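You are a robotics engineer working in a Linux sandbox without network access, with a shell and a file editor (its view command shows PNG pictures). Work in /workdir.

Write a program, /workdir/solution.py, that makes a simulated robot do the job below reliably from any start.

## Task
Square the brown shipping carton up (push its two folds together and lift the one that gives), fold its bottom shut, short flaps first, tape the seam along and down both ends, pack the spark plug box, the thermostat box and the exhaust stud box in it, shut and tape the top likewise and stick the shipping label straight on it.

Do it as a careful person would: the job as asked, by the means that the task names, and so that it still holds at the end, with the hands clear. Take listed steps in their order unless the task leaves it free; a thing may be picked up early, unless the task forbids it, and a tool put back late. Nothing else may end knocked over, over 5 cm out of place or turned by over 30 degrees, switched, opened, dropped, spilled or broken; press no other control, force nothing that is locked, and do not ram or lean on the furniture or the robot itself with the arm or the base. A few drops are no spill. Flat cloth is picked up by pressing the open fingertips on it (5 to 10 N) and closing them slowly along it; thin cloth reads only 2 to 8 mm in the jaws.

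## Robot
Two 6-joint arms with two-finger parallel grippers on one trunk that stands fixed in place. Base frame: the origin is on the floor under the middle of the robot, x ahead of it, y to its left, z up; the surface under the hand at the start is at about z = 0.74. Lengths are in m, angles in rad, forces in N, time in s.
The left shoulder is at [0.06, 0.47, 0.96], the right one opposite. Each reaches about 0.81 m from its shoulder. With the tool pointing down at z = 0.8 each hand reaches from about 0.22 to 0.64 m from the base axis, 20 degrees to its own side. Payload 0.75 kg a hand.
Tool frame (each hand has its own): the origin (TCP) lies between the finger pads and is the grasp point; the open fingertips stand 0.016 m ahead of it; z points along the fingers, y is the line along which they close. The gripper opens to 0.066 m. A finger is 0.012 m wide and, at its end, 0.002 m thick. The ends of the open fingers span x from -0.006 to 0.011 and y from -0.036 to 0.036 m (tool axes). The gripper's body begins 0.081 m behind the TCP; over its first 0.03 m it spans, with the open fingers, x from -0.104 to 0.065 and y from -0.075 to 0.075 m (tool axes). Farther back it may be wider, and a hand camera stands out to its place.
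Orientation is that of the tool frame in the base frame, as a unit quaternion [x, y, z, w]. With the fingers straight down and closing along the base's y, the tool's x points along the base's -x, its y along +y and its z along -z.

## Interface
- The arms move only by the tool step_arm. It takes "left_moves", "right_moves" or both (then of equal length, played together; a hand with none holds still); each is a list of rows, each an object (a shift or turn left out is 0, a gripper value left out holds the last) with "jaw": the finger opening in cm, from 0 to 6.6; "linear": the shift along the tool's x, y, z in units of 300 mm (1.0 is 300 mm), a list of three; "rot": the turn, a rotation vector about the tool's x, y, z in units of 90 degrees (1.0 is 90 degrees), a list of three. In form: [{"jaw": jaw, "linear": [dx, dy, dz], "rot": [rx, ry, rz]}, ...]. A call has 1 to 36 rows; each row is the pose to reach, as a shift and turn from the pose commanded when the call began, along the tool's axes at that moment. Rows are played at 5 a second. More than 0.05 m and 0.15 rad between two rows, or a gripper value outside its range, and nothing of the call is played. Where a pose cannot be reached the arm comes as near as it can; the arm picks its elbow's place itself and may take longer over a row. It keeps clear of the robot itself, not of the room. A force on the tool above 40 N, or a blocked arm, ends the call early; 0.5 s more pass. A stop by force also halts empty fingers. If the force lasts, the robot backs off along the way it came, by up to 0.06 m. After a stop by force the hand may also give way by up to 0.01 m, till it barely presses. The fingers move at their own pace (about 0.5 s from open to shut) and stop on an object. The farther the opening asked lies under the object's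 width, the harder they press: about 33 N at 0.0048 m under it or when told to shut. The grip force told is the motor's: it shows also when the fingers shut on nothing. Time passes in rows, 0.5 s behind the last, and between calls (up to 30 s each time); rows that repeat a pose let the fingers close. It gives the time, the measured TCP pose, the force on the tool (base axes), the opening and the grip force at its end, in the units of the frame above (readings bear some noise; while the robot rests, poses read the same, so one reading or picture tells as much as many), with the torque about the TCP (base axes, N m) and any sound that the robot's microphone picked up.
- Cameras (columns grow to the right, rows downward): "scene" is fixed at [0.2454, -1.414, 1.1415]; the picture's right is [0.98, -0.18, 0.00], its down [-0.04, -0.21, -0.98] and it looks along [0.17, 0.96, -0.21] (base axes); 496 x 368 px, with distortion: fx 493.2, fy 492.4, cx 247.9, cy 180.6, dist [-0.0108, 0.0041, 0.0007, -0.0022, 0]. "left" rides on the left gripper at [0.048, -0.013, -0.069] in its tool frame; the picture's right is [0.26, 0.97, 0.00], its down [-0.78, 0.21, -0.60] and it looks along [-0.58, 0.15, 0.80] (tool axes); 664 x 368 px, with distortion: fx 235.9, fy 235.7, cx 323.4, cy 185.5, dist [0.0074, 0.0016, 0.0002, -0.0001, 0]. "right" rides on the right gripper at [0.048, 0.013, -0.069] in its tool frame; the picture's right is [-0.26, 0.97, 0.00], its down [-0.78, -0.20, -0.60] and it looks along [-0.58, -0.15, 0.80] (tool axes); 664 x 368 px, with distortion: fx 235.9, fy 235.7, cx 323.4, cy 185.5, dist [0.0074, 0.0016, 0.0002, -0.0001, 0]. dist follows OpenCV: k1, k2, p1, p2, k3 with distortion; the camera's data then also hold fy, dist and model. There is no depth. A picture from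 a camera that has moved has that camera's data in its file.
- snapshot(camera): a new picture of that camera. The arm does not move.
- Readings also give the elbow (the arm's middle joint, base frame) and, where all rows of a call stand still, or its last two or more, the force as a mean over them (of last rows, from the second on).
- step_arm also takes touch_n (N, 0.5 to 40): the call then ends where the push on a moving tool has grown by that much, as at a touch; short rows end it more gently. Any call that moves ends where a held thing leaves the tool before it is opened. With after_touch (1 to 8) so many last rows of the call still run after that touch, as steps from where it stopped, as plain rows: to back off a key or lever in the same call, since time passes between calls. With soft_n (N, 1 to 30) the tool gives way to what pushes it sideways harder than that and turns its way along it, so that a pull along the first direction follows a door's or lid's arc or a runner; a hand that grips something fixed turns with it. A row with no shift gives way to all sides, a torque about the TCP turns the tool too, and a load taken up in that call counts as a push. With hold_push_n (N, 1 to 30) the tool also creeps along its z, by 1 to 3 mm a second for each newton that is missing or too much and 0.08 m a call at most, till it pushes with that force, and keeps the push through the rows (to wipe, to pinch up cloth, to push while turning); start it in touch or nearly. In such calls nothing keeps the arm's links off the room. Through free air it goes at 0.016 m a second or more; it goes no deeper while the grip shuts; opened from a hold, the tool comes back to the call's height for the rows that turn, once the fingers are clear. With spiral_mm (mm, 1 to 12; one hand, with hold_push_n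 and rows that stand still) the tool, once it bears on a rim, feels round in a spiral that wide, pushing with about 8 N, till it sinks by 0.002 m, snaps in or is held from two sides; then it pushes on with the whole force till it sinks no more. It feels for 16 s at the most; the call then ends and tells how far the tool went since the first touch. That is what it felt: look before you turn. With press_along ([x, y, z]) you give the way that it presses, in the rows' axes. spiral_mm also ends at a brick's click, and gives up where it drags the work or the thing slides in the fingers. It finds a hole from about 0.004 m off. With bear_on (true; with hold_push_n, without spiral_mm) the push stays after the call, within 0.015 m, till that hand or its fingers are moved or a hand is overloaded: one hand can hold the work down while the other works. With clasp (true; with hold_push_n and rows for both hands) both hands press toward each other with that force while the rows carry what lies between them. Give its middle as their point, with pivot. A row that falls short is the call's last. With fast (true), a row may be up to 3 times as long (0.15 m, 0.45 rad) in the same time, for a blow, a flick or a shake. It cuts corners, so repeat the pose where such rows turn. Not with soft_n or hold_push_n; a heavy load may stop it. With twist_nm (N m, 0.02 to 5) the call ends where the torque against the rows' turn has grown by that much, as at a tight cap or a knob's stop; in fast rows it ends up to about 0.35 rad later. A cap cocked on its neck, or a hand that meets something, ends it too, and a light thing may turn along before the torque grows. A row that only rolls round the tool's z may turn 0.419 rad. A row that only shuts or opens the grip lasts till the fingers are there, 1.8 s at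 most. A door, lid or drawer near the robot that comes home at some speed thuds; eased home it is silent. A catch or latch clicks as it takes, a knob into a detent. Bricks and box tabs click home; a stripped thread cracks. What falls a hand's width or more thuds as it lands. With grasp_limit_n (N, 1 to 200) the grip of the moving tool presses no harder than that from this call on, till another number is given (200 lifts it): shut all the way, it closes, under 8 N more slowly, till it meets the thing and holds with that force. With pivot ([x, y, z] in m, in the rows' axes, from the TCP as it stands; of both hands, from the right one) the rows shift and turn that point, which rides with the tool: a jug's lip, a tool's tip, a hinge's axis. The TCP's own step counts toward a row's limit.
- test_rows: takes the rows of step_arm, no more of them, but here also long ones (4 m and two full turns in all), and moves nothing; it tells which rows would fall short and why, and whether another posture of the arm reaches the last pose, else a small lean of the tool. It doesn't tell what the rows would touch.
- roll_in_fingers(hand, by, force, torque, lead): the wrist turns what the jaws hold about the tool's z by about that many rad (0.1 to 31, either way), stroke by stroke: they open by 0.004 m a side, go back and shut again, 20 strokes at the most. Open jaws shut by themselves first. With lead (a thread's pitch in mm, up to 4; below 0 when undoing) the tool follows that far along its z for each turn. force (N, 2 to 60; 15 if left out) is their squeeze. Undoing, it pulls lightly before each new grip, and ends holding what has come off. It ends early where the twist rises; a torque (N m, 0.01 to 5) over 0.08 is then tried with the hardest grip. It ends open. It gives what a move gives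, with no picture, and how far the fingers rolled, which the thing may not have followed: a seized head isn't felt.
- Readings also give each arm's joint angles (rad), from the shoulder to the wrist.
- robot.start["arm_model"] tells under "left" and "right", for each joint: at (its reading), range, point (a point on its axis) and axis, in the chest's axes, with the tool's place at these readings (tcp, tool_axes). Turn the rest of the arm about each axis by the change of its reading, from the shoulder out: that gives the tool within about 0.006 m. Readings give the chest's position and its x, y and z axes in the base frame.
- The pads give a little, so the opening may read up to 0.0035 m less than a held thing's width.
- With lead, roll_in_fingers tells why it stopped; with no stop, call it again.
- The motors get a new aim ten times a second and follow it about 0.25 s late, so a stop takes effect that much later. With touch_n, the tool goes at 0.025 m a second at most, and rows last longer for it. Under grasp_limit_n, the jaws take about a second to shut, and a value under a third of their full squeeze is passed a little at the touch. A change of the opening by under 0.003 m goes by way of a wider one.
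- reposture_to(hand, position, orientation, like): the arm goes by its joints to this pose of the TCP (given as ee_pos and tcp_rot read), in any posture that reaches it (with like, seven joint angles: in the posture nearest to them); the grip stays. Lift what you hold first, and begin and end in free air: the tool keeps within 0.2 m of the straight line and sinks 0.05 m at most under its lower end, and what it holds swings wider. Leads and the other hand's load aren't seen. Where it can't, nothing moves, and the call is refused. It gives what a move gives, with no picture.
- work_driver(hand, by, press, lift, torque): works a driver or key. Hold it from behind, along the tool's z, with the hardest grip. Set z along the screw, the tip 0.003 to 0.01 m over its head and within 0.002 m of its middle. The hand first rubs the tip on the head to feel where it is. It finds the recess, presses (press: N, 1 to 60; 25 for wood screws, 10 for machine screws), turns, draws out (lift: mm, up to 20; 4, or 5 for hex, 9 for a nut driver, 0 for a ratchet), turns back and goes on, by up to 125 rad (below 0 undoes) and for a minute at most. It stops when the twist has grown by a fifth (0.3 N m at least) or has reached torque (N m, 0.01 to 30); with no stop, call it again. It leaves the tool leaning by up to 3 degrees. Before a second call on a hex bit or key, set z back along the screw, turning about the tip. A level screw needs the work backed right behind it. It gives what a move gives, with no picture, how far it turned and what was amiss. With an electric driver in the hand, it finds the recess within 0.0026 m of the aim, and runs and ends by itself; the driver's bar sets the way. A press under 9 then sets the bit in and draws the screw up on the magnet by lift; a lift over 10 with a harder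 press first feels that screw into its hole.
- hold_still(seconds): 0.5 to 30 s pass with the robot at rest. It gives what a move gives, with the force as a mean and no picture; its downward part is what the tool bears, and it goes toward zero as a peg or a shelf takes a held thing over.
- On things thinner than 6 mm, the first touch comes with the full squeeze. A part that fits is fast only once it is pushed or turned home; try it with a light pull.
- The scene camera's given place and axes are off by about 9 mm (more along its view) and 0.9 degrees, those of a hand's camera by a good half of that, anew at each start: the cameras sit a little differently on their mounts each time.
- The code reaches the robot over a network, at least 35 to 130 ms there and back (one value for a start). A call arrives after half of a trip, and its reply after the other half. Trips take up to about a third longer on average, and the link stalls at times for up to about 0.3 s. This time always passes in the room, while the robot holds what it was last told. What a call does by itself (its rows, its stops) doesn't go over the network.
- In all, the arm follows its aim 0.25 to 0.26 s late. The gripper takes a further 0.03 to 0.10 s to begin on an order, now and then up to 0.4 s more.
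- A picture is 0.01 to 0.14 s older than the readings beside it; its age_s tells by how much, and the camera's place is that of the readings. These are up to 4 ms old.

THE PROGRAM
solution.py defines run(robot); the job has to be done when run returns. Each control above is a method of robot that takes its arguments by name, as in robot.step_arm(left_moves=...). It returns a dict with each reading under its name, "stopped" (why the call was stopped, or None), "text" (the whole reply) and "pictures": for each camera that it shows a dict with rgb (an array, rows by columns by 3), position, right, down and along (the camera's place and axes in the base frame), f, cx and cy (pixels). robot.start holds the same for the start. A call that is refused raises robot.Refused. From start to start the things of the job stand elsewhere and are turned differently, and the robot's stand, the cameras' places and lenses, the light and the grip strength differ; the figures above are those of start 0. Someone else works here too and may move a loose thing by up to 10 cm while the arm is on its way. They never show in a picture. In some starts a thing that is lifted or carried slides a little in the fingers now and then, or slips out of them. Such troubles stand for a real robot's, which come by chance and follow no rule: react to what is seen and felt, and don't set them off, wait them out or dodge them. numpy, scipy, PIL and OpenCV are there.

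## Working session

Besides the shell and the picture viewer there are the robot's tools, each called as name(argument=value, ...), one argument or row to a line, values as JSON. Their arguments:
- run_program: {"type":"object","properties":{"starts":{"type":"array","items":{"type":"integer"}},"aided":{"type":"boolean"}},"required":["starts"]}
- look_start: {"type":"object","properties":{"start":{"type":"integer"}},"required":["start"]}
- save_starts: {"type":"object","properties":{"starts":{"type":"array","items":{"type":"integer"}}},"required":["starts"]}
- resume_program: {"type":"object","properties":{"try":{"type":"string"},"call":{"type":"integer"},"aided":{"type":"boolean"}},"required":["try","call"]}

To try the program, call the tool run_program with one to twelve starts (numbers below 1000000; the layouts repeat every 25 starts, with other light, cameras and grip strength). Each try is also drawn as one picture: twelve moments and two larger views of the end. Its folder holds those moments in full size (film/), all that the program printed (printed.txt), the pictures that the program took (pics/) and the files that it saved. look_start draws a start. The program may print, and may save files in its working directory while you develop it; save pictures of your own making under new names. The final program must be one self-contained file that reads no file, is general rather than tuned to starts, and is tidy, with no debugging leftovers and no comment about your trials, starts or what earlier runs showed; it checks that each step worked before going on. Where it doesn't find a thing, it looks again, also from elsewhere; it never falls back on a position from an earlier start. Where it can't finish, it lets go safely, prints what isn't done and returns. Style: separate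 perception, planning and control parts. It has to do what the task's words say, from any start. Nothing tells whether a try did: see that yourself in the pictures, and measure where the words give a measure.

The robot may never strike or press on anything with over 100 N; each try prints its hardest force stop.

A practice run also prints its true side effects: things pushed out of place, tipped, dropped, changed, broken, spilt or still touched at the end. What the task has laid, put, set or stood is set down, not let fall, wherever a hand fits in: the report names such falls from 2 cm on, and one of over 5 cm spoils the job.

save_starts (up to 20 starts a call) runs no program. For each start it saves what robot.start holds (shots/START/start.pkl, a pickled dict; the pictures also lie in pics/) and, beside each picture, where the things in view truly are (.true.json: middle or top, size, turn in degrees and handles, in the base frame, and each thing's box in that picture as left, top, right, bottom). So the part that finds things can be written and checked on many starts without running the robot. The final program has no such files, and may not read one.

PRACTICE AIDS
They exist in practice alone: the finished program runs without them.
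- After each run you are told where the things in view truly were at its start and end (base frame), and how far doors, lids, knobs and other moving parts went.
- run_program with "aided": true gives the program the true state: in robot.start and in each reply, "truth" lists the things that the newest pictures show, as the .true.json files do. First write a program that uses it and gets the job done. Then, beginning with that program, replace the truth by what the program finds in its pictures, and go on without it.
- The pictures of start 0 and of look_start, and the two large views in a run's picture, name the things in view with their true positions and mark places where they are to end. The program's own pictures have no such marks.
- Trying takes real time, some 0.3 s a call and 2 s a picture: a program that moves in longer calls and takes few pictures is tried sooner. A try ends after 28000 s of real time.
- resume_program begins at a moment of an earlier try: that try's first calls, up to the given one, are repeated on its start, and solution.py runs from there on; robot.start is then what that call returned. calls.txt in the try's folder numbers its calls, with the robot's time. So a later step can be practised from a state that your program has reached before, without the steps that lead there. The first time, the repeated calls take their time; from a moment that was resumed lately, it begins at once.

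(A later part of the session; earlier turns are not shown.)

```bash
cd /workdir; for d in runs/043*; do echo $d $(grep -E "calibration|Fail|Block|!!" $d/out.txt | sed -E 's/(0\.[0-9]{2})[0-9]+/\1/g'| cut -c1-250); done
```

```text
runs/043_start0 [30 49s] calibration [0.99 0.93 0.94 0.99 0.96 0.97 0.94 1 1 0.98 0.89 0.89] [([0.46, -0.28, -1.336 ])] [-0.3 -0 -0.1 0.9 -1.8 -3.3 -5.9 0.9 4.9 -1.9 -8.3 -4.3] [-0.3 0 -0.1 -0.3 -1 0.7 -4.3 2.3 1.2 0.3 -4.4 3.4]
runs/043_start1 [30 52s] calibration [0.93 0.91 0.99 0.69 0.97 0.98 0.95 0.93 0.82 0.98 0.99 0.94] [([0.43, -0.18, -1.895 ])] [-0 0.6 -0.4 -2.3 3.1 -3.1 1.1 0.7 0.3 3.8 11.7 1.6] [-0.1 -0.1 -0 0.8 0.4 -0.3 1.7 1.7 -2.6 -9.6 1.1 3.4]
runs/043_start10 [30 55s] calibration [0.96 0.95 0.97 1 0.98 0.97 0.99] [([0.28, -0.24, -1.51 ])] [0.2 0.1 0 -0.6 -0.5 0.8 -0.5 -6.5 0.5 -1.1 -2.6 -3.5] [-0.1 0.1 -0.1 -0.5 -0 0.3 5 2.8 1.8 -8.2 -7 2.9]
runs/043_start11 [30 55s] calibration [0.96 0.98 0.98 0.95 0.97 0.89 0.99 0.98 0.95 0.99 0.95 ] [([0.39, -0.20, -1.093 ])] [-0 -0.3 0.2 0.7 -0.8 2.5 0.7 -4.7 -5.2 -9.8 -2.8 -2.2] [-0.2 0.1 -0.1 -0.5 0.5 0.3 -10.3 -1.3 7.8 11.6 -4.3 1.6]
runs/043_start2 [30 48s] calibration [0.95 0.96 0.99 0.86 0.75 1 0.78 0.91 0.89 1 0.90] [([0.40, -0.15, -1.7693])] [0.2 -0.2 0.2 -1.1 0.6 1 1.5 -1 -12.9 -1.4 -0.1 -3 ] [-1.8 -0 -0.3 4.2 0.7 -2.8 -3.6 -3.7 2.5 3.5 -6.6 2.6]
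runs/043_start3 [30 49s] calibration [0.91 0.98 0.94 0.98 0.99 0.96 0.76 0.94 0.95 0.99 0.98 0.93] [([0.46, -0.25, -1.7359])] [0.2 -0 0 -0.5 0.2 0.3 2.3 3.6 2.3 -7.4 18.6 -2.6] [0.5 0.1 -0.3 -1.7 0.9 -0.4 -0.6 -3.3 -1.5 1 -3.4 1.5]
runs/043_start4 [30 44s] calibration [0.91 0.97 0.99 0.99 1 0.86 0.88 0.94 0.98 0.87] [([0.48, -0.24, -1.5271])] [0.8 0.2 -0 -1.5 -3.1 -6.3 -6 3.8 2.9 -8 2.9 -4.9] [-2.6 -0.2 -0 4.9 -0 3.2 -0 -1.5 4.9 0.1 -3 5.2]
runs/043_start5 [30 50s] calibration [0.9 0.90 0.98 0.95 0.65 1 0.92 0.99 0.92 0.96 0.91 0.76] [([0.39 , -0.20, -1.2277])] [0.1 -0.5 0.4 1.6 0.6 -0.5 3.4 -0.8 3 5.6 -0.7 0.3] [-1.2 -0 0.1 0.7 3.8 -4.5 -0.1 2.2 3.8 -1.8 2.8 -0.1]
runs/043_start6 [31 54s] calibration [0.99 0.99 0.99 0.93 0.93 0.95 0.89 0.96 0.76 0.88 0.91 0.98] [([0.39, -0.30 , -2.2578])] [1.2 0.1 0.1 -3.6 -0.6 0.9 0.5 -1.7 0.9 -8.2 6.7 -2.1] [-0.8 -0.1 0.1 2.1 -0.2 2.8 0.5 -1.9 -4.7 3.1 -1.1 4 ]
runs/043_start7 [30 52s] calibration [1 0.93 0.96 0.93 0.58 0.82 0.85 0.95 0.98 1 0.98 0.93] [([0.38, -0.20, -1.5079])] [-1 0.1 -0.1 0.9 3.6 0.4 -1.3 1.4 -0.8 -9.6 -7.2 0.2] [0.5 -0.2 -0 -0.6 0.7 0.9 -1.8 -0.9 0.3 -0.2 -2.1 0.3]
runs/043_start8 [30 56s] calibration [0.83 0.98 0.94 1 0.91 1 0.90 0.78 0.59] [([0.34, -0.13, -1.5879])] [0.3 -0 -0.2 -0.1 0 0.3 2.8 4 1.2 -0.8 -8.7 -3 ] [-1.6 0.2 0.1 -2.8 2.1 -1.8 -0.3 -1.3 -4.7 12.8 14.5 1.2]
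runs/043_start9 [30 52s] calibration [1 0.98 0.97 0.92 0.99 0.96 0.93 0.85 0.96 0.97 1 ] [([0.43, -0.18, -1.8195])] [-1.4 -0.4 0 3.5 -0.5 -0.9 -2.6 -1.2 0.3 3.9 -0.2 -3.1] [-0.4 0 -0.1 0 -1 0.9 4.6 2.2 -2.6 4 -4.3 4.5]
```

```bash
cd /workdir && wc -l src/*.py dev/*.py && cat mk.sh && cat src/a_head.py src/a_shape.py src/b_kin.py
```

```text
   138 src/a_head.py
    61 src/a_shape.py
    86 src/b_kin.py
   173 src/c_view.py
   137 src/d_calib.py
    74 src/e_things.py
    43 src/h_plan.py
   117 src/i_route.py
    59 src/j_grasp.py
   204 src/m_ctrl.py
    41 src/p_job.py
    21 dev/an.py
    71 dev/base0.py
    29 dev/cal1.py
    18 dev/cal2.py
    29 dev/col.py
    23 dev/dry.py
    14 dev/dry0.py
    20 dev/e1.py
    18 dev/e2.py
    17 dev/e3.py
     1 dev/exp.py
    35 dev/fing.py
    50 dev/fit0.py
     9 dev/gs.py
    61 dev/harness.py
    26 dev/hv.py
    22 dev/ident.py
    13 dev/ident2.py
    34 dev/kin.py
    11 dev/kp.py
    28 dev/kp2.py
     8 dev/lg.py
    47 dev/lib.py
    96 dev/old1.py
   255 dev/old2.py
   185 dev/old3.py
    23 dev/t1.py
    11 dev/t10.py
     8 dev/t11.py
    16 dev/t12.py
    12 dev/t13.py
    17 dev/t2.py
    11 dev/t3.py
    14 dev/t4.py
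    18 dev/t5.py
     9 dev/t6.py
    12 dev/t7.py
    27 dev/t8.py
    18 dev/t9.py
    21 dev/truth.py
  2491 total
#!/bin/bash
# usage: mk.sh "stage stage ..." [rundir checkpoint]
cd /workdir; cat src/*.py dev/harness.py dev/truth.py dev/exp.py > solution.py
echo "STAGES='$1'.split();RESUME=('$2','$3')" >> solution.py
python3 -m py_compile solution.py && [ -n "$2" ] && grep "CHECKPOINT $3\$" runs/$2/out.txt; date +%T
"""Erect, tape, pack, close and label a shipping carton with two arms.

Parts: geometry and kinematics, perception, planning, control, and the job's steps.
Lengths are in metres and angles in radians, in the robot's base frame.
"""
from functools import lru_cache
from itertools import product

import cv2
import numpy as np
from scipy.optimize import least_squares
from scipy.sparse.csgraph import dijkstra
from scipy.spatial.transform import Rotation

# =============================================================================
# Geometry
# =============================================================================

DEG = np.pi / 180
EX, EY, EZ = np.eye(3)
TABLE = 0.74

# The carton: inside length and width, board, the creases' distance from its middle, flaps.
LENGTH, WIDTH, BOARD = 0.22, 0.15, 0.0035
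LONG_CREASE, SHORT_CREASE, FLAP, SLOT = 0.0507, 0.0468, 0.0763, 0.003


def vec(*values):
    return np.array(values, float)


def unit(v):
    v = np.asarray(v, float)
    return v / np.linalg.norm(v)


def wrap(angle, period=2 * np.pi):
    return (angle + period / 2) % period - period / 2


def rot_x(a):
    c, s = np.cos(a), np.sin(a)
    return np.array([[1, 0, 0], [0, c, -s], [0, s, c]])


def rot_y(a):
    c, s = np.cos(a), np.sin(a)
    return np.array([[c, 0, s], [0, 1, 0], [-s, 0, c]])


def rot_z(a):
    c, s = np.cos(a), np.sin(a)
    return np.array([[c, -s, 0], [s, c, 0], [0, 0, 1]])


def rot(vector):
    return cv2.Rodrigues(np.array(vector, float))[0]


def rot_vector(matrix):
    return Rotation.from_matrix(matrix).as_rotvec()


def axes(z, x=None, y=None):
    """The frame with this z whose x (or y) is nearest to the one given."""
    z = unit(z)
    y = unit(np.cross(z, np.cross(y, z) if x is None else x))
    return np.column_stack([np.cross(y, z), y, z])


def heading(v):
    return np.arctan2(v[1], v[0])


def direction(azimuth, dip=0.0):
    return vec(np.cos(azimuth) * np.cos(dip), np.sin(azimuth) * np.cos(dip), -np.sin(dip))


class Pose:
    """A rigid placement; calling it maps local points to the outer frame."""

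    def __init__(self, p=(0, 0, 0), R=None):
        self.p = np.array(p, float)
        self.R = np.eye(3) if R is None else R

    def __call__(self, points):
        return np.asarray(points, float) @ self.R.T + self.p

    def __matmul__(self, other):
        return Pose(self(other.p), self.R @ other.R)

    def __add__(self, shift):
        return Pose(self.p + shift, self.R)

    def __sub__(self, shift):
        return Pose(self.p - shift, self.R)

    def inverse(self):
        return Pose(-self.p @ self.R, self.R.T)

    def local(self, points):
        return (np.asarray(points, float) - self.p) @ self.R

    def toward(self, other, share):
        turn = rot_vector(self.R.T @ other.R)
        return Pose(self.p + share * (other.p - self.p), self.R @ rot(share * turn))

    def gap(self, other):
        cosine = (np.trace(self.R.T @ other.R) - 1) / 2
        return np.linalg.norm(other.p - self.p), np.arccos(np.clip(cosine, -1, 1))

    @property
    def yaw(self):
        return heading(self.R[:, 0])


def on_table(x, y, yaw, height=0.0):
    return Pose((x, y, TABLE + height), rot_z(yaw))


def stride(a, b):
    shift, turn = a.gap(b)
    return max(shift, turn * TURN_RADIUS)


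def polyline(poses):
    marks = np.cumsum([0] + [stride(a, b) + 1e-9 for a, b in zip(poses, poses[1:])])

    def path(share):
        at = np.interp(share * marks[-1], marks, np.arange(len(poses)))
        k = min(int(at), len(poses) - 2)
        return poses[k].toward(poses[k + 1], at - k)
    return path


class Failure(Exception):
    """A step of the job could not be done."""


CUBE = np.mgrid[0:2, 0:2, 0:2].reshape(3, -1).T - 0.5


class Block:
    """A cuboid: the pose of its middle and its size."""

    def __init__(self, pose, size):
        self.pose, self.size = pose, np.array(size, float)

    @property
    def corners(self):
        return self.pose(CUBE * self.size)

    def distance(self, points):
        out = np.abs(self.pose.local(points)) - self.size / 2
        return np.linalg.norm(np.maximum(out, 0), axis=-1) + np.minimum(out.max(-1), 0)


class Spheres:
    """Spheres, as rows of x, y, z and radius, that together cover a thing."""

    def __init__(self, *rows):
        self.rows = np.vstack([np.zeros((0, 4)), *rows])
        self.centres, self.radii = self.rows[:, :3], self.rows[:, 3]

    def at(self, pose):
        return Spheres(np.column_stack([pose(self.centres), self.radii]))

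    def distance(self, points):
        return (np.linalg.norm(points[..., None, :] - self.centres, axis=-1) - self.radii).min(-1)

    def gaps(self, obstacles):
        return np.array([(obstacle.distance(self.centres) - self.radii).min() for obstacle in obstacles])


class Carton:
    """The carton about its middle: x along its length, z along the tube. Its walls 0 to 3 face -y, +x, +y and -x;
    skew is the angle between the first two, and flaps holds the folding angles at the +z end and at the -z end."""

    def __init__(self, pose, skew=np.pi / 2, flaps=np.zeros((2, 4))):
        self.pose, self.skew, self.flaps = pose, skew, np.array(flaps, float)

    def wall(self, k):
        """The middle of a wall's inner face: x along it, y inward, z along the tube."""
        across = vec(np.cos(self.skew), np.sin(self.skew), 0)
        middle = (-across * WIDTH, EX * LENGTH, across * WIDTH, -EX * LENGTH)[k] / 2
        return self.pose @ Pose(middle, rot_z(k // 2 * np.pi + k % 2 * self.skew))

    def flap(self, k, end=0, angle=None):
        """The middle of a flap's crease: x along it, y out of the flap's inner face, z toward its edge."""
        angle = self.flaps[end, k] if angle is None else angle
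        crease = Pose(EZ * (SHORT_CREASE if k % 2 else LONG_CREASE), rot_x(-angle))
        return self.wall(k) @ Pose(R=rot_y(np.pi * end)) @ crease

    def panels(self):
        """The four walls, then the flaps of both ends, as Blocks."""
        spans, heights = (LENGTH, WIDTH) * 2, (2 * LONG_CREASE, 2 * SHORT_CREASE) * 2
        walls = [Block(self.wall(k) @ Pose(-EY * BOARD / 2), (spans[k], BOARD, heights[k])) for k in range(4)]
        return walls + [Block(self.flap(k, end) @ Pose((0, -BOARD / 2, FLAP / 2)), (spans[k] - 2 * SLOT, BOARD, FLAP))
                        for end in (0, 1) for k in range(4)]

# =============================================================================
# Kinematics
# =============================================================================

UPPER_ARM, FOREARM, HAND = vec(0.0596, 0, 0.3), 0.3, 0.2
JOINT_MARGIN = 0.13
FINGERTIP = vec(0.003, 0, 0.016)
JAW_OPEN = 0.066
CAMERA_MOUNT = {"left": Pose((0.048, -0.013, -0.0695), rot((-0.5439, -0.418, 1.264))),
                "right": Pose((0.048, 0.013, -0.0703), rot((-0.448, -0.5821, 1.7595)))}


def six(values):
    """The robot lists seven joints, of which the third is fixed."""
    return np.delete(np.array(values, float), 2, axis=0)


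class Chain:
    """One arm's geometry, with the errors of its joint readings and of its camera's mount."""

    def __init__(self, name, start):
        model = start["arm_model"][name]
        self.name = name
        self.side = 1.0 if name == "left" else -1.0
        self.mirror = np.diag([1.0, -self.side, 1.0])
        self.shoulder = np.round(np.add(model["point"][1], start["chest position"]), 3)
        self.low, self.high = (six(model["range"]) + [JOINT_MARGIN, -JOINT_MARGIN]).T
        self.errors = np.zeros(12)
        self.white = None

    def links(self, q):
        """Elbow, wrist and tool pose at these joint angles."""
        R = rot_z(q[0]) @ rot_y(q[1])
        elbow = R @ UPPER_ARM
        R = R @ rot_y(q[2] - np.pi / 2)
        wrist = elbow + R[:, 0] * FOREARM
        R = R @ rot_x(q[3]) @ rot_y(q[4]) @ rot_x(q[5]) @ rot_y(np.pi / 2)
        m, s = self.mirror, self.shoulder
        return m @ elbow + s, m @ wrist + s, Pose(m @ (wrist + R[:, 2] * HAND) + s, m @ R @ m)

    def tool(self, q):
        return self.links(q)[2]

    def solve(self, pose, bend=1):
        """Joint angles for a tool pose with the wrist bent this way (1 or -1), or None."""
        R = self.mirror @ pose.R @ self.mirror
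        w = self.mirror @ (pose.p - self.shoulder) - R[:, 2] * HAND
        out, upper = np.hypot(w[0], w[1]), np.linalg.norm(UPPER_ARM)
        span = np.hypot(out, w[2])
        if not 0.1 < span < upper + FOREARM - 0.004:
            return None
        rise = np.arctan2(w[2], out) + np.arccos((upper**2 + span**2 - FOREARM**2) / (2 * upper * span))
        dip = np.arctan2(upper * np.sin(rise) - w[2], out - upper * np.cos(rise))
        lean = np.arctan2(UPPER_ARM[2], UPPER_ARM[0]) - rise
        W = (rot_z(heading(w)) @ rot_y(dip)).T @ R @ rot_y(-np.pi / 2)
        q = vec(heading(w), lean, dip + np.pi / 2 - lean, np.arctan2(bend * W[1, 0], -bend * W[2, 0]),
                bend * np.arccos(np.clip(W[0, 0], -1, 1)), np.arctan2(bend * W[0, 1], bend * W[0, 2]))
        return q if (q > self.low).all() and (q < self.high).all() else None

    def ease(self, poses, bend):
        """How far the arm stays from a stretched elbow, a straight wrist and its limits on a way through poses."""
        way = [self.solve(pose, bend) for pose in poses]
        if len(poses) > 1 and all(q is not None for q in way):
            way += [self.solve(a.toward(b, 0.5), bend) for a, b in zip(poses, poses[1:])]
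            way[::2], way[1::2] = way[:len(poses)], way[len(poses):]
        if any(q is None for q in way) or np.abs(np.diff(way, axis=0)).max(initial=0) > 1.3:
            return -np.inf
        way = np.array(way)
        return min(way[:, 2].min() - 55 * DEG, np.abs(way[:, 4]).min() - 8 * DEG,
                   (way - self.low).min(), (self.high - way).min())

    def best_bend(self, poses, present=1):
        """The ease of a way through poses, and the wrist's bend that gives it."""
        kept, other = self.ease(poses, present), self.ease(poses, -present)
        return (kept, present) if kept > min(other, 8 * DEG) - 3 * DEG else (other, -present)

    def mount(self, errors=None):
        e = self.errors if errors is None else errors
        nominal = CAMERA_MOUNT[self.name]
        return Pose(nominal.p + e[6:9], rot(e[9:]) @ nominal.R)

    def camera(self, reading, errors=None):
        e = self.errors if errors is None else errors
        return self.tool(reading + e[:6]) @ self.mount(e)
```

```bash
cd /workdir && cat src/c_view.py src/d_calib.py
```

```text
# =============================================================================
# Perception: pictures, colours and edges
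# =============================================================================

# Log colour ratios (red/green, blue/green) beside the table's: hue, its tolerance, least and most strength.
COLOURS = {"card": (-52, 17, 0.17, 0.43), "tape": (-55, 16, 0.47, 1.6), "red": (-2, 16, 0.45, 2.0),
           "yellow": (-84, 10, 0.55, 2.5), "green": (-155, 22, 0.3, 2.0), "blue": (134, 14, 0.42, 2.0)}


def square(size):
    return np.ones((size, size), np.uint8)


def opened(mask, size):
    return cv2.morphologyEx(mask.astype(np.uint8), cv2.MORPH_OPEN, square(size)) > 0


def closed(mask, size):
    return cv2.morphologyEx(mask.astype(np.uint8), cv2.MORPH_CLOSE, square(size)) > 0


def grown(mask, size):
    return cv2.dilate(mask.astype(np.uint8), square(size)) > 0


def sample(image, pixels):
    """Interpolated values at pixels (..., 2); 0 outside the picture."""
    grid = np.clip(pixels, -9, 9999).astype(np.float32).reshape(len(pixels), -1, 2)
    values = cv2.remap(np.asarray(image, np.float32), grid, None, cv2.INTER_LINEAR)
    return values.reshape(pixels.shape[:-1] + image.shape[2:])


class View:
    """A hand camera's picture with the joint readings that place it."""

    def __init__(self, picture, chain, reading):
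        self.chain, self.reading = chain, reading
        self.rgb = cv2.GaussianBlur(picture["rgb"].astype(np.float32), (0, 0), 0.7)
        self.focal = vec(picture["f"], picture.get("fy", picture["f"]))
        self.centre = vec(picture["cx"], picture["cy"])
        self.dist = np.array(picture.get("dist", np.zeros(5)), float)
        self.size = vec(*self.rgb.shape[1::-1])
        self.log = np.log(self.rgb + 6)
        if chain.white is None:
            chain.white = self._table_colour()

    @property
    def pose(self):
        return self.chain.camera(self.reading)

    def project(self, points, pose=None):
        X = (pose or self.pose).local(points)
        depth = np.maximum(X[..., 2], 1e-3)
        x, y = np.clip(X[..., 0] / depth, -30, 30), np.clip(X[..., 1] / depth, -30, 30)
        k1, k2, p1, p2, _ = self.dist
        r = np.minimum(x * x + y * y, 4.0)
        gain = 1 + k1 * r + k2 * r * r + 2 * p1 * y + 2 * p2 * x
        return np.stack([x * gain + p2 * r, y * gain + p1 * r], -1) * self.focal + self.centre

    def rays(self, pixels):
        K = np.array([[self.focal[0], 0, self.centre[0]], [0, self.focal[1], self.centre[1]], [0, 0, 1]])
        flat = cv2.undistortPoints(np.array(pixels, float).reshape(-1, 1, 2), K, self.dist)[:, 0]
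        return np.column_stack([flat, np.ones(len(flat))]) @ self.pose.R.T

    def on_plane(self, pixels, point, normal=EZ):
        rays, eye = self.rays(pixels), self.pose.p
        return eye + rays * ((point - eye) @ normal / (rays @ normal))[:, None]

    def shows(self, pixels, border=3):
        return ((pixels > border) & (pixels < self.size - 1 - border)).all(-1)

    def _table_colour(self):
        """The colour ratios of the bright surface straight below the camera."""
        x, y = np.meshgrid(np.arange(0.3, 0.62, 0.005), self.pose.p[1] + np.arange(-0.35, 0.35, 0.005))
        pixels = self.project(np.stack([x, y, 0 * x + TABLE], -1))
        values = sample(self.log, pixels)[self.shows(pixels)]
        low, high = np.percentile(values[:, 1], [75, 95])
        red, green, blue = values[(values[:, 1] >= low) & (values[:, 1] <= high)].T
        return vec(np.median(red - green), np.median(blue - green))

    def chroma(self):
        ratios = self.log[..., [0, 2]] - self.log[..., [1]] - self.chain.white.astype(np.float32)
        return cv2.GaussianBlur(ratios, (0, 0), 0.8)

    def mask(self, colour):
        hue, tolerance, least, most = COLOURS[colour]
        a, b = np.moveaxis(self.chroma(), -1, 0)
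        strength = np.hypot(a, b)
        return ((np.abs(wrap(np.arctan2(b, a) - hue * DEG)) < tolerance * DEG) & (strength > least)
                & (strength < most) & (self.rgb.max(2) > 45))

    def robot_mask(self):
        """Wide, dark and colourless patches: the robot's own parts."""
        grey = np.linalg.norm(cv2.GaussianBlur(self.chroma(), (0, 0), 1.5) - vec(-0.04, 0.12), axis=2) < 0.17
        dark = opened(grey & (self.rgb[..., 1] < 0.42 * np.percentile(self.rgb[..., 1], 90)), 7)
        return grown(dark, 7)

    def normals(self, points, tangents, pose=None):
        """Pixels of edge points and the unit normals to the right of the edges' run."""
        pixels = self.project(points, pose)
        run = self.project(points + 1e-3 * tangents, pose) - pixels
        run /= np.linalg.norm(run, axis=1, keepdims=True) + 1e-9
        return pixels, np.column_stack([run[:, 1], -run[:, 0]])


def edge_points(segments, spacing):
    """Points along segments, with the segments' directions."""
    points, tangents = [], []
    for a, b in np.array(segments, float):
        count = max(2, int(np.linalg.norm(b - a) / spacing))
        points.append(a + np.outer((np.arange(count) + 0.5) / count, b - a))
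        tangents.append(np.tile(unit(b - a), (count, 1)))
    return np.vstack(points), np.vstack(tangents)


def find_steps(image, pixels, normals, reach):
    """Along each normal, the place within reach where the image rises most, and that rise."""
    spans = (2, 4) if reach < 8 else (4, 8, 12)
    offsets = np.arange(-reach - 3, reach + 3.1, 0.25)
    profile = sample(image, pixels[:, None] + normals[:, None] * offsets[:, None])
    end = len(offsets) - 12
    rise = np.mean([profile[:, 12 + k:end + k] - profile[:, 12 - k:end - k] for k in spans], 0)
    best = (rise * (1 - 0.25 * np.abs(offsets[12:end]) / reach)).argmax(1)
    return pixels + normals * offsets[12 + best][:, None], rise[np.arange(len(best)), best]


def robust_fit(misfit, start, expected, spread, scale):
    """Parameters that minimise a misfit with outliers, each held near its expected value."""
    def residuals(x):
        e = misfit(x) / scale
        return np.concatenate([np.sign(e) * np.sqrt(np.log1p(e * e)) * 0.5, (x - expected) / spread])
    return least_squares(residuals, start, x_scale=spread, max_nfev=12).x


class TopView:
    """Pictures laid onto a level plane, as a map whose rows run along x and columns along y."""

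    def __init__(self, height, cell=0.004, x=(0.1, 0.9), y=(-0.9, 0.7)):
        self.cell = cell
        gx, gy = np.meshgrid(np.arange(*x, cell), np.arange(*y, cell), indexing="ij")
        self.points = np.stack([gx, gy, 0 * gx + TABLE + height], -1)

    def votes(self, views, mask_of):
        """+1 where the views that see a cell all show the mask there, -1 where none does, 0 unseen."""
        total, seen = 0.0, 0.0
        for view in views:
            pixels = view.project(self.points)
            clear = sample(~view.robot_mask(), pixels)
            total = total + clear * (2 * sample(mask_of(view), pixels) - 1)
            seen = seen + clear
        return (total / np.maximum(seen, 1)).astype(np.float32)

    def best(self, votes, weight_of, radius, yaws):
        """The place where a pattern, given as a weight of its own x and y, fits best, and the fit (to 1)."""
        cells = int(radius / self.cell)
        dx, dy = np.mgrid[-cells:cells + 1, -cells:cells + 1] * self.cell
        found = []
        for yaw in yaws:
            c, s = np.cos(yaw), np.sin(yaw)
            pattern = weight_of(c * dx + s * dy, c * dy - s * dx).astype(np.float32)
            fit = cv2.filter2D(votes, -1, pattern / np.abs(pattern).sum(), borderType=cv2.BORDER_CONSTANT)
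            at = np.unravel_index(fit.argmax(), fit.shape)
            found.append((float(fit[at]), *self.points[at][:2], yaw))
        fit, *place = max(found)
        return vec(*place), fit


def framed(x, y, half_x, half_y, rim):
    """Weight 1 in a rectangle and -1 in a rim round it."""
    inner = (np.abs(x) < half_x) & (np.abs(y) < half_y)
    return 2.0 * inner - ((np.abs(x) < half_x + rim) & (np.abs(y) < half_y + rim))


# =============================================================================
# Perception: the flat carton, and the arms' calibration on it
# =============================================================================
# The flat carton's frame: origin in its middle on the table, x from the low fold to the raised one.

FLAT_HALF = (LENGTH + WIDTH) / 2
FLAT_TOP = 2 * BOARD + WIDTH * np.sin(2 * DEG)
ERROR_SPREAD = np.concatenate([vec(0.7, 0.4, 0.4, 2, 2, 3) * DEG, [0.004, 0.004, 0.006], [0.005] * 3])


def flat_outline():
    """Edge points of the flat carton's upper layer, their directions, and which of them line a slot."""
    low, high, crease = -FLAT_HALF, FLAT_HALF, WIDTH - FLAT_HALF
    short, long = SHORT_CREASE + FLAP, LONG_CREASE + FLAP
    runs = [[(low + 0.001, 0), (low + 0.001, 0.045)], [(high - 0.001, 0.049), (high - 0.001, 0)],
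            [(low + SLOT, 0.05), (low + SLOT, short), (crease - SLOT, short), (crease - SLOT, 0.056)],
            [(crease + SLOT, 0.056), (crease + SLOT, long), (high - SLOT, long), (high - SLOT, 0.054)]]
    runs += [[(x, -y) for x, y in run[::-1]] for run in runs]
    runs = [[(x, y, np.interp(x, [low, crease], [2 * BOARD, FLAT_TOP])) for x, y in run] for run in runs]
    points, tangents = edge_points([pair for run in runs for pair in zip(run, run[1:])], 0.007)
    return points, tangents, (np.abs(points[:, 0] - crease) < 0.004) & (np.abs(tangents[:, 1]) > 0.9)


def finger_outline():
    """Edge points of the open fingers that the hand's camera sees against the room, in the tool frame."""
    sides = [[(-0.0186, 0.0368, -0.039), (-0.0017, 0.0328, 0.014)], [(0.0004, 0.0327, 0.016), (0.007, 0.0327, 0.016)]]
    sides += [[(x, -y, z) for x, y, z in side[::-1]] for side in sides]
    parts = [edge_points([side], spacing) for side, spacing in zip(sides, [0.003, 0.0008] * 2)]
    return np.vstack([p for p, _ in parts]), np.vstack([t for _, t in parts])


def find_flat_carton(views):
    """The flat carton's rough x, y and yaw, or None."""
    top = TopView(0.01, cell=0.005)
    place, fit = top.best(top.votes(views, lambda view: view.mask("card")),
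                          lambda x, y: framed(x, y, FLAT_HALF, 0.125, 0.025), 0.26, np.arange(-180, 0, 3) * DEG)
    return place if fit > 0.55 else None


class Matches:
    """Model points with the edges found for them in one view."""

    def __init__(self, view, points, pixels, normals):
        self.view, self.points, self.pixels, self.normals = view, points, pixels, normals

    def misfit(self, camera):
        """Distances in pixels, for a camera pose given in the points' frame."""
        return ((self.view.project(self.points, camera) - self.pixels) * self.normals).sum(1)


def match_flat_carton(view, carton):
    """Follow the flat carton's outline in one view, from a rough pose; None if too little of it shows."""
    points, tangents, slot = flat_outline()
    camera = carton.inverse() @ view.pose
    card, hidden = view.mask("card"), view.robot_mask()
    x, y = np.meshgrid(np.arange(-0.21, 0.211, 0.01), np.arange(-0.15, 0.151, 0.01))
    grid, weight = np.stack([x, y, 0 * x + 0.01], -1), framed(x, y, FLAT_HALF, 0.125, 1)
    votes = cv2.blur((2.0 * card - 1).astype(np.float32) * ~hidden, (5, 5))
    tries = [Pose((dx, dy, 0), rot_z(turn)) @ camera for dx in np.arange(-0.04, 0.041, 0.008)
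             for dy in np.arange(-0.04, 0.041, 0.008) for turn in np.arange(-8, 9, 4) * DEG]
    camera = max(tries, key=lambda c: (sample(votes, view.project(grid, c)) * weight).sum())
    inside = view.project(grid[weight > 0], camera)
    inside = inside[sample(card, inside) > 0.9]
    if len(inside) < 300:
        return None
    colour = np.median(sample(view.rgb, inside), 0)
    unlike = np.minimum(np.linalg.norm(view.rgb - colour, axis=2) / np.linalg.norm(colour), 0.4)
    for reach in (20, 12, 7, 4, 3):
        pixels, normals = view.normals(points, tangents, camera)
        pixels, rise = find_steps(unlike, pixels, normals, reach)
        good = (rise > 0.08) & view.shows(pixels, 5) & (sample(hidden, pixels) == 0) & (~slot | (reach < 5))
        found = Matches(view, points[good], pixels[good], normals[good])
        e = robust_fit(lambda e: found.misfit(Pose(e[:3], rot(e[3:])) @ camera), np.zeros(6), 0,
                       vec(0.01, 0.01, 0.005, 0.02, 0.02, 0.03), max(0.5, reach / 6))
        camera = Pose(e[:3], rot(e[3:])) @ camera
    return found if (np.abs(found.misfit(camera)) < 1).sum() > 75 else None


def match_fingers(views):
    """Find the open fingers' outline, which is all that stays dark in these views of one camera."""
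    view, chain = views[0], views[0].chain
    points, tangents = finger_outline()
    bright = np.mean([v.rgb[..., 1] for v in views], 0)
    shifts = np.mgrid[-15:16:1.5, -12:13:1.5, -21:22:1.5].reshape(3, -1).T * 1e-3
    nominal = CAMERA_MOUNT[chain.name]
    _, normals = view.normals(points, tangents, nominal)
    pixels, level = view.project(points - shifts[:, None], nominal), np.log(bright + 20)
    contrast = (sample(level, pixels + 3 * normals) - sample(level, pixels - 3 * normals)) * view.shows(pixels, 5)
    errors = np.concatenate([np.zeros(6), shifts[contrast.sum(1).argmax()], np.zeros(3)])
    for reach in (6, 3):
        pixels, normals = view.normals(points, tangents, chain.mount(errors))
        pixels, rise = find_steps(bright, pixels, normals, reach)
        good = (rise > 5) & view.shows(pixels, 7)
        found = Matches(view, points[good], pixels[good], normals[good])
        errors = robust_fit(lambda e: found.misfit(chain.mount(e)), errors, 0, ERROR_SPREAD, 0.5)
    return found


class Calibration:
    """Fits both arms' joint and camera errors, and the flat carton's places, to all outlines seen."""

    def __init__(self, chains):
        self.chains = chains
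        self.places = []
        self.outlines = []
        self.fingers = []

    @property
    def carton(self):
        return on_table(*self.places[-1])

    def add(self, view):
        found = match_flat_carton(view, self.carton)
        if found:
            self.outlines.append((found, len(self.places) - 1))
        return bool(found)

    def solve(self):
        """Update errors and places; gives for each outline the share of its points that fit."""
        def misfits(x):
            errors = {chain: x[12 * i:12 * i + 12] for i, chain in enumerate(self.chains)}
            cartons = [on_table(*place).inverse() for place in x[24:].reshape(-1, 3)]
            return ([m.misfit(cartons[k] @ m.view.chain.camera(m.view.reading, errors[m.view.chain]))
                     for m, k in self.outlines]
                    + [m.misfit(m.view.chain.mount(errors[m.view.chain])) for m in self.fingers])

        x = np.concatenate([chain.errors for chain in self.chains] + self.places)
        expected = np.concatenate([np.zeros(24)] + self.places)
        spread = np.concatenate([ERROR_SPREAD] * 2 + [vec(0.05, 0.05, 0.2)] * len(self.places))
        for scale in (6.0, 1.5, 0.8):
            x = robust_fit(lambda x: np.concatenate(misfits(x)), x, expected, spread, scale)
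        for i, chain in enumerate(self.chains):
            chain.errors = x[12 * i:12 * i + 12]
        self.places = list(x[24:].reshape(-1, 3))
        return np.array([np.mean(np.abs(e) < 1.5) for e in misfits(x)[:len(self.outlines)]])
```

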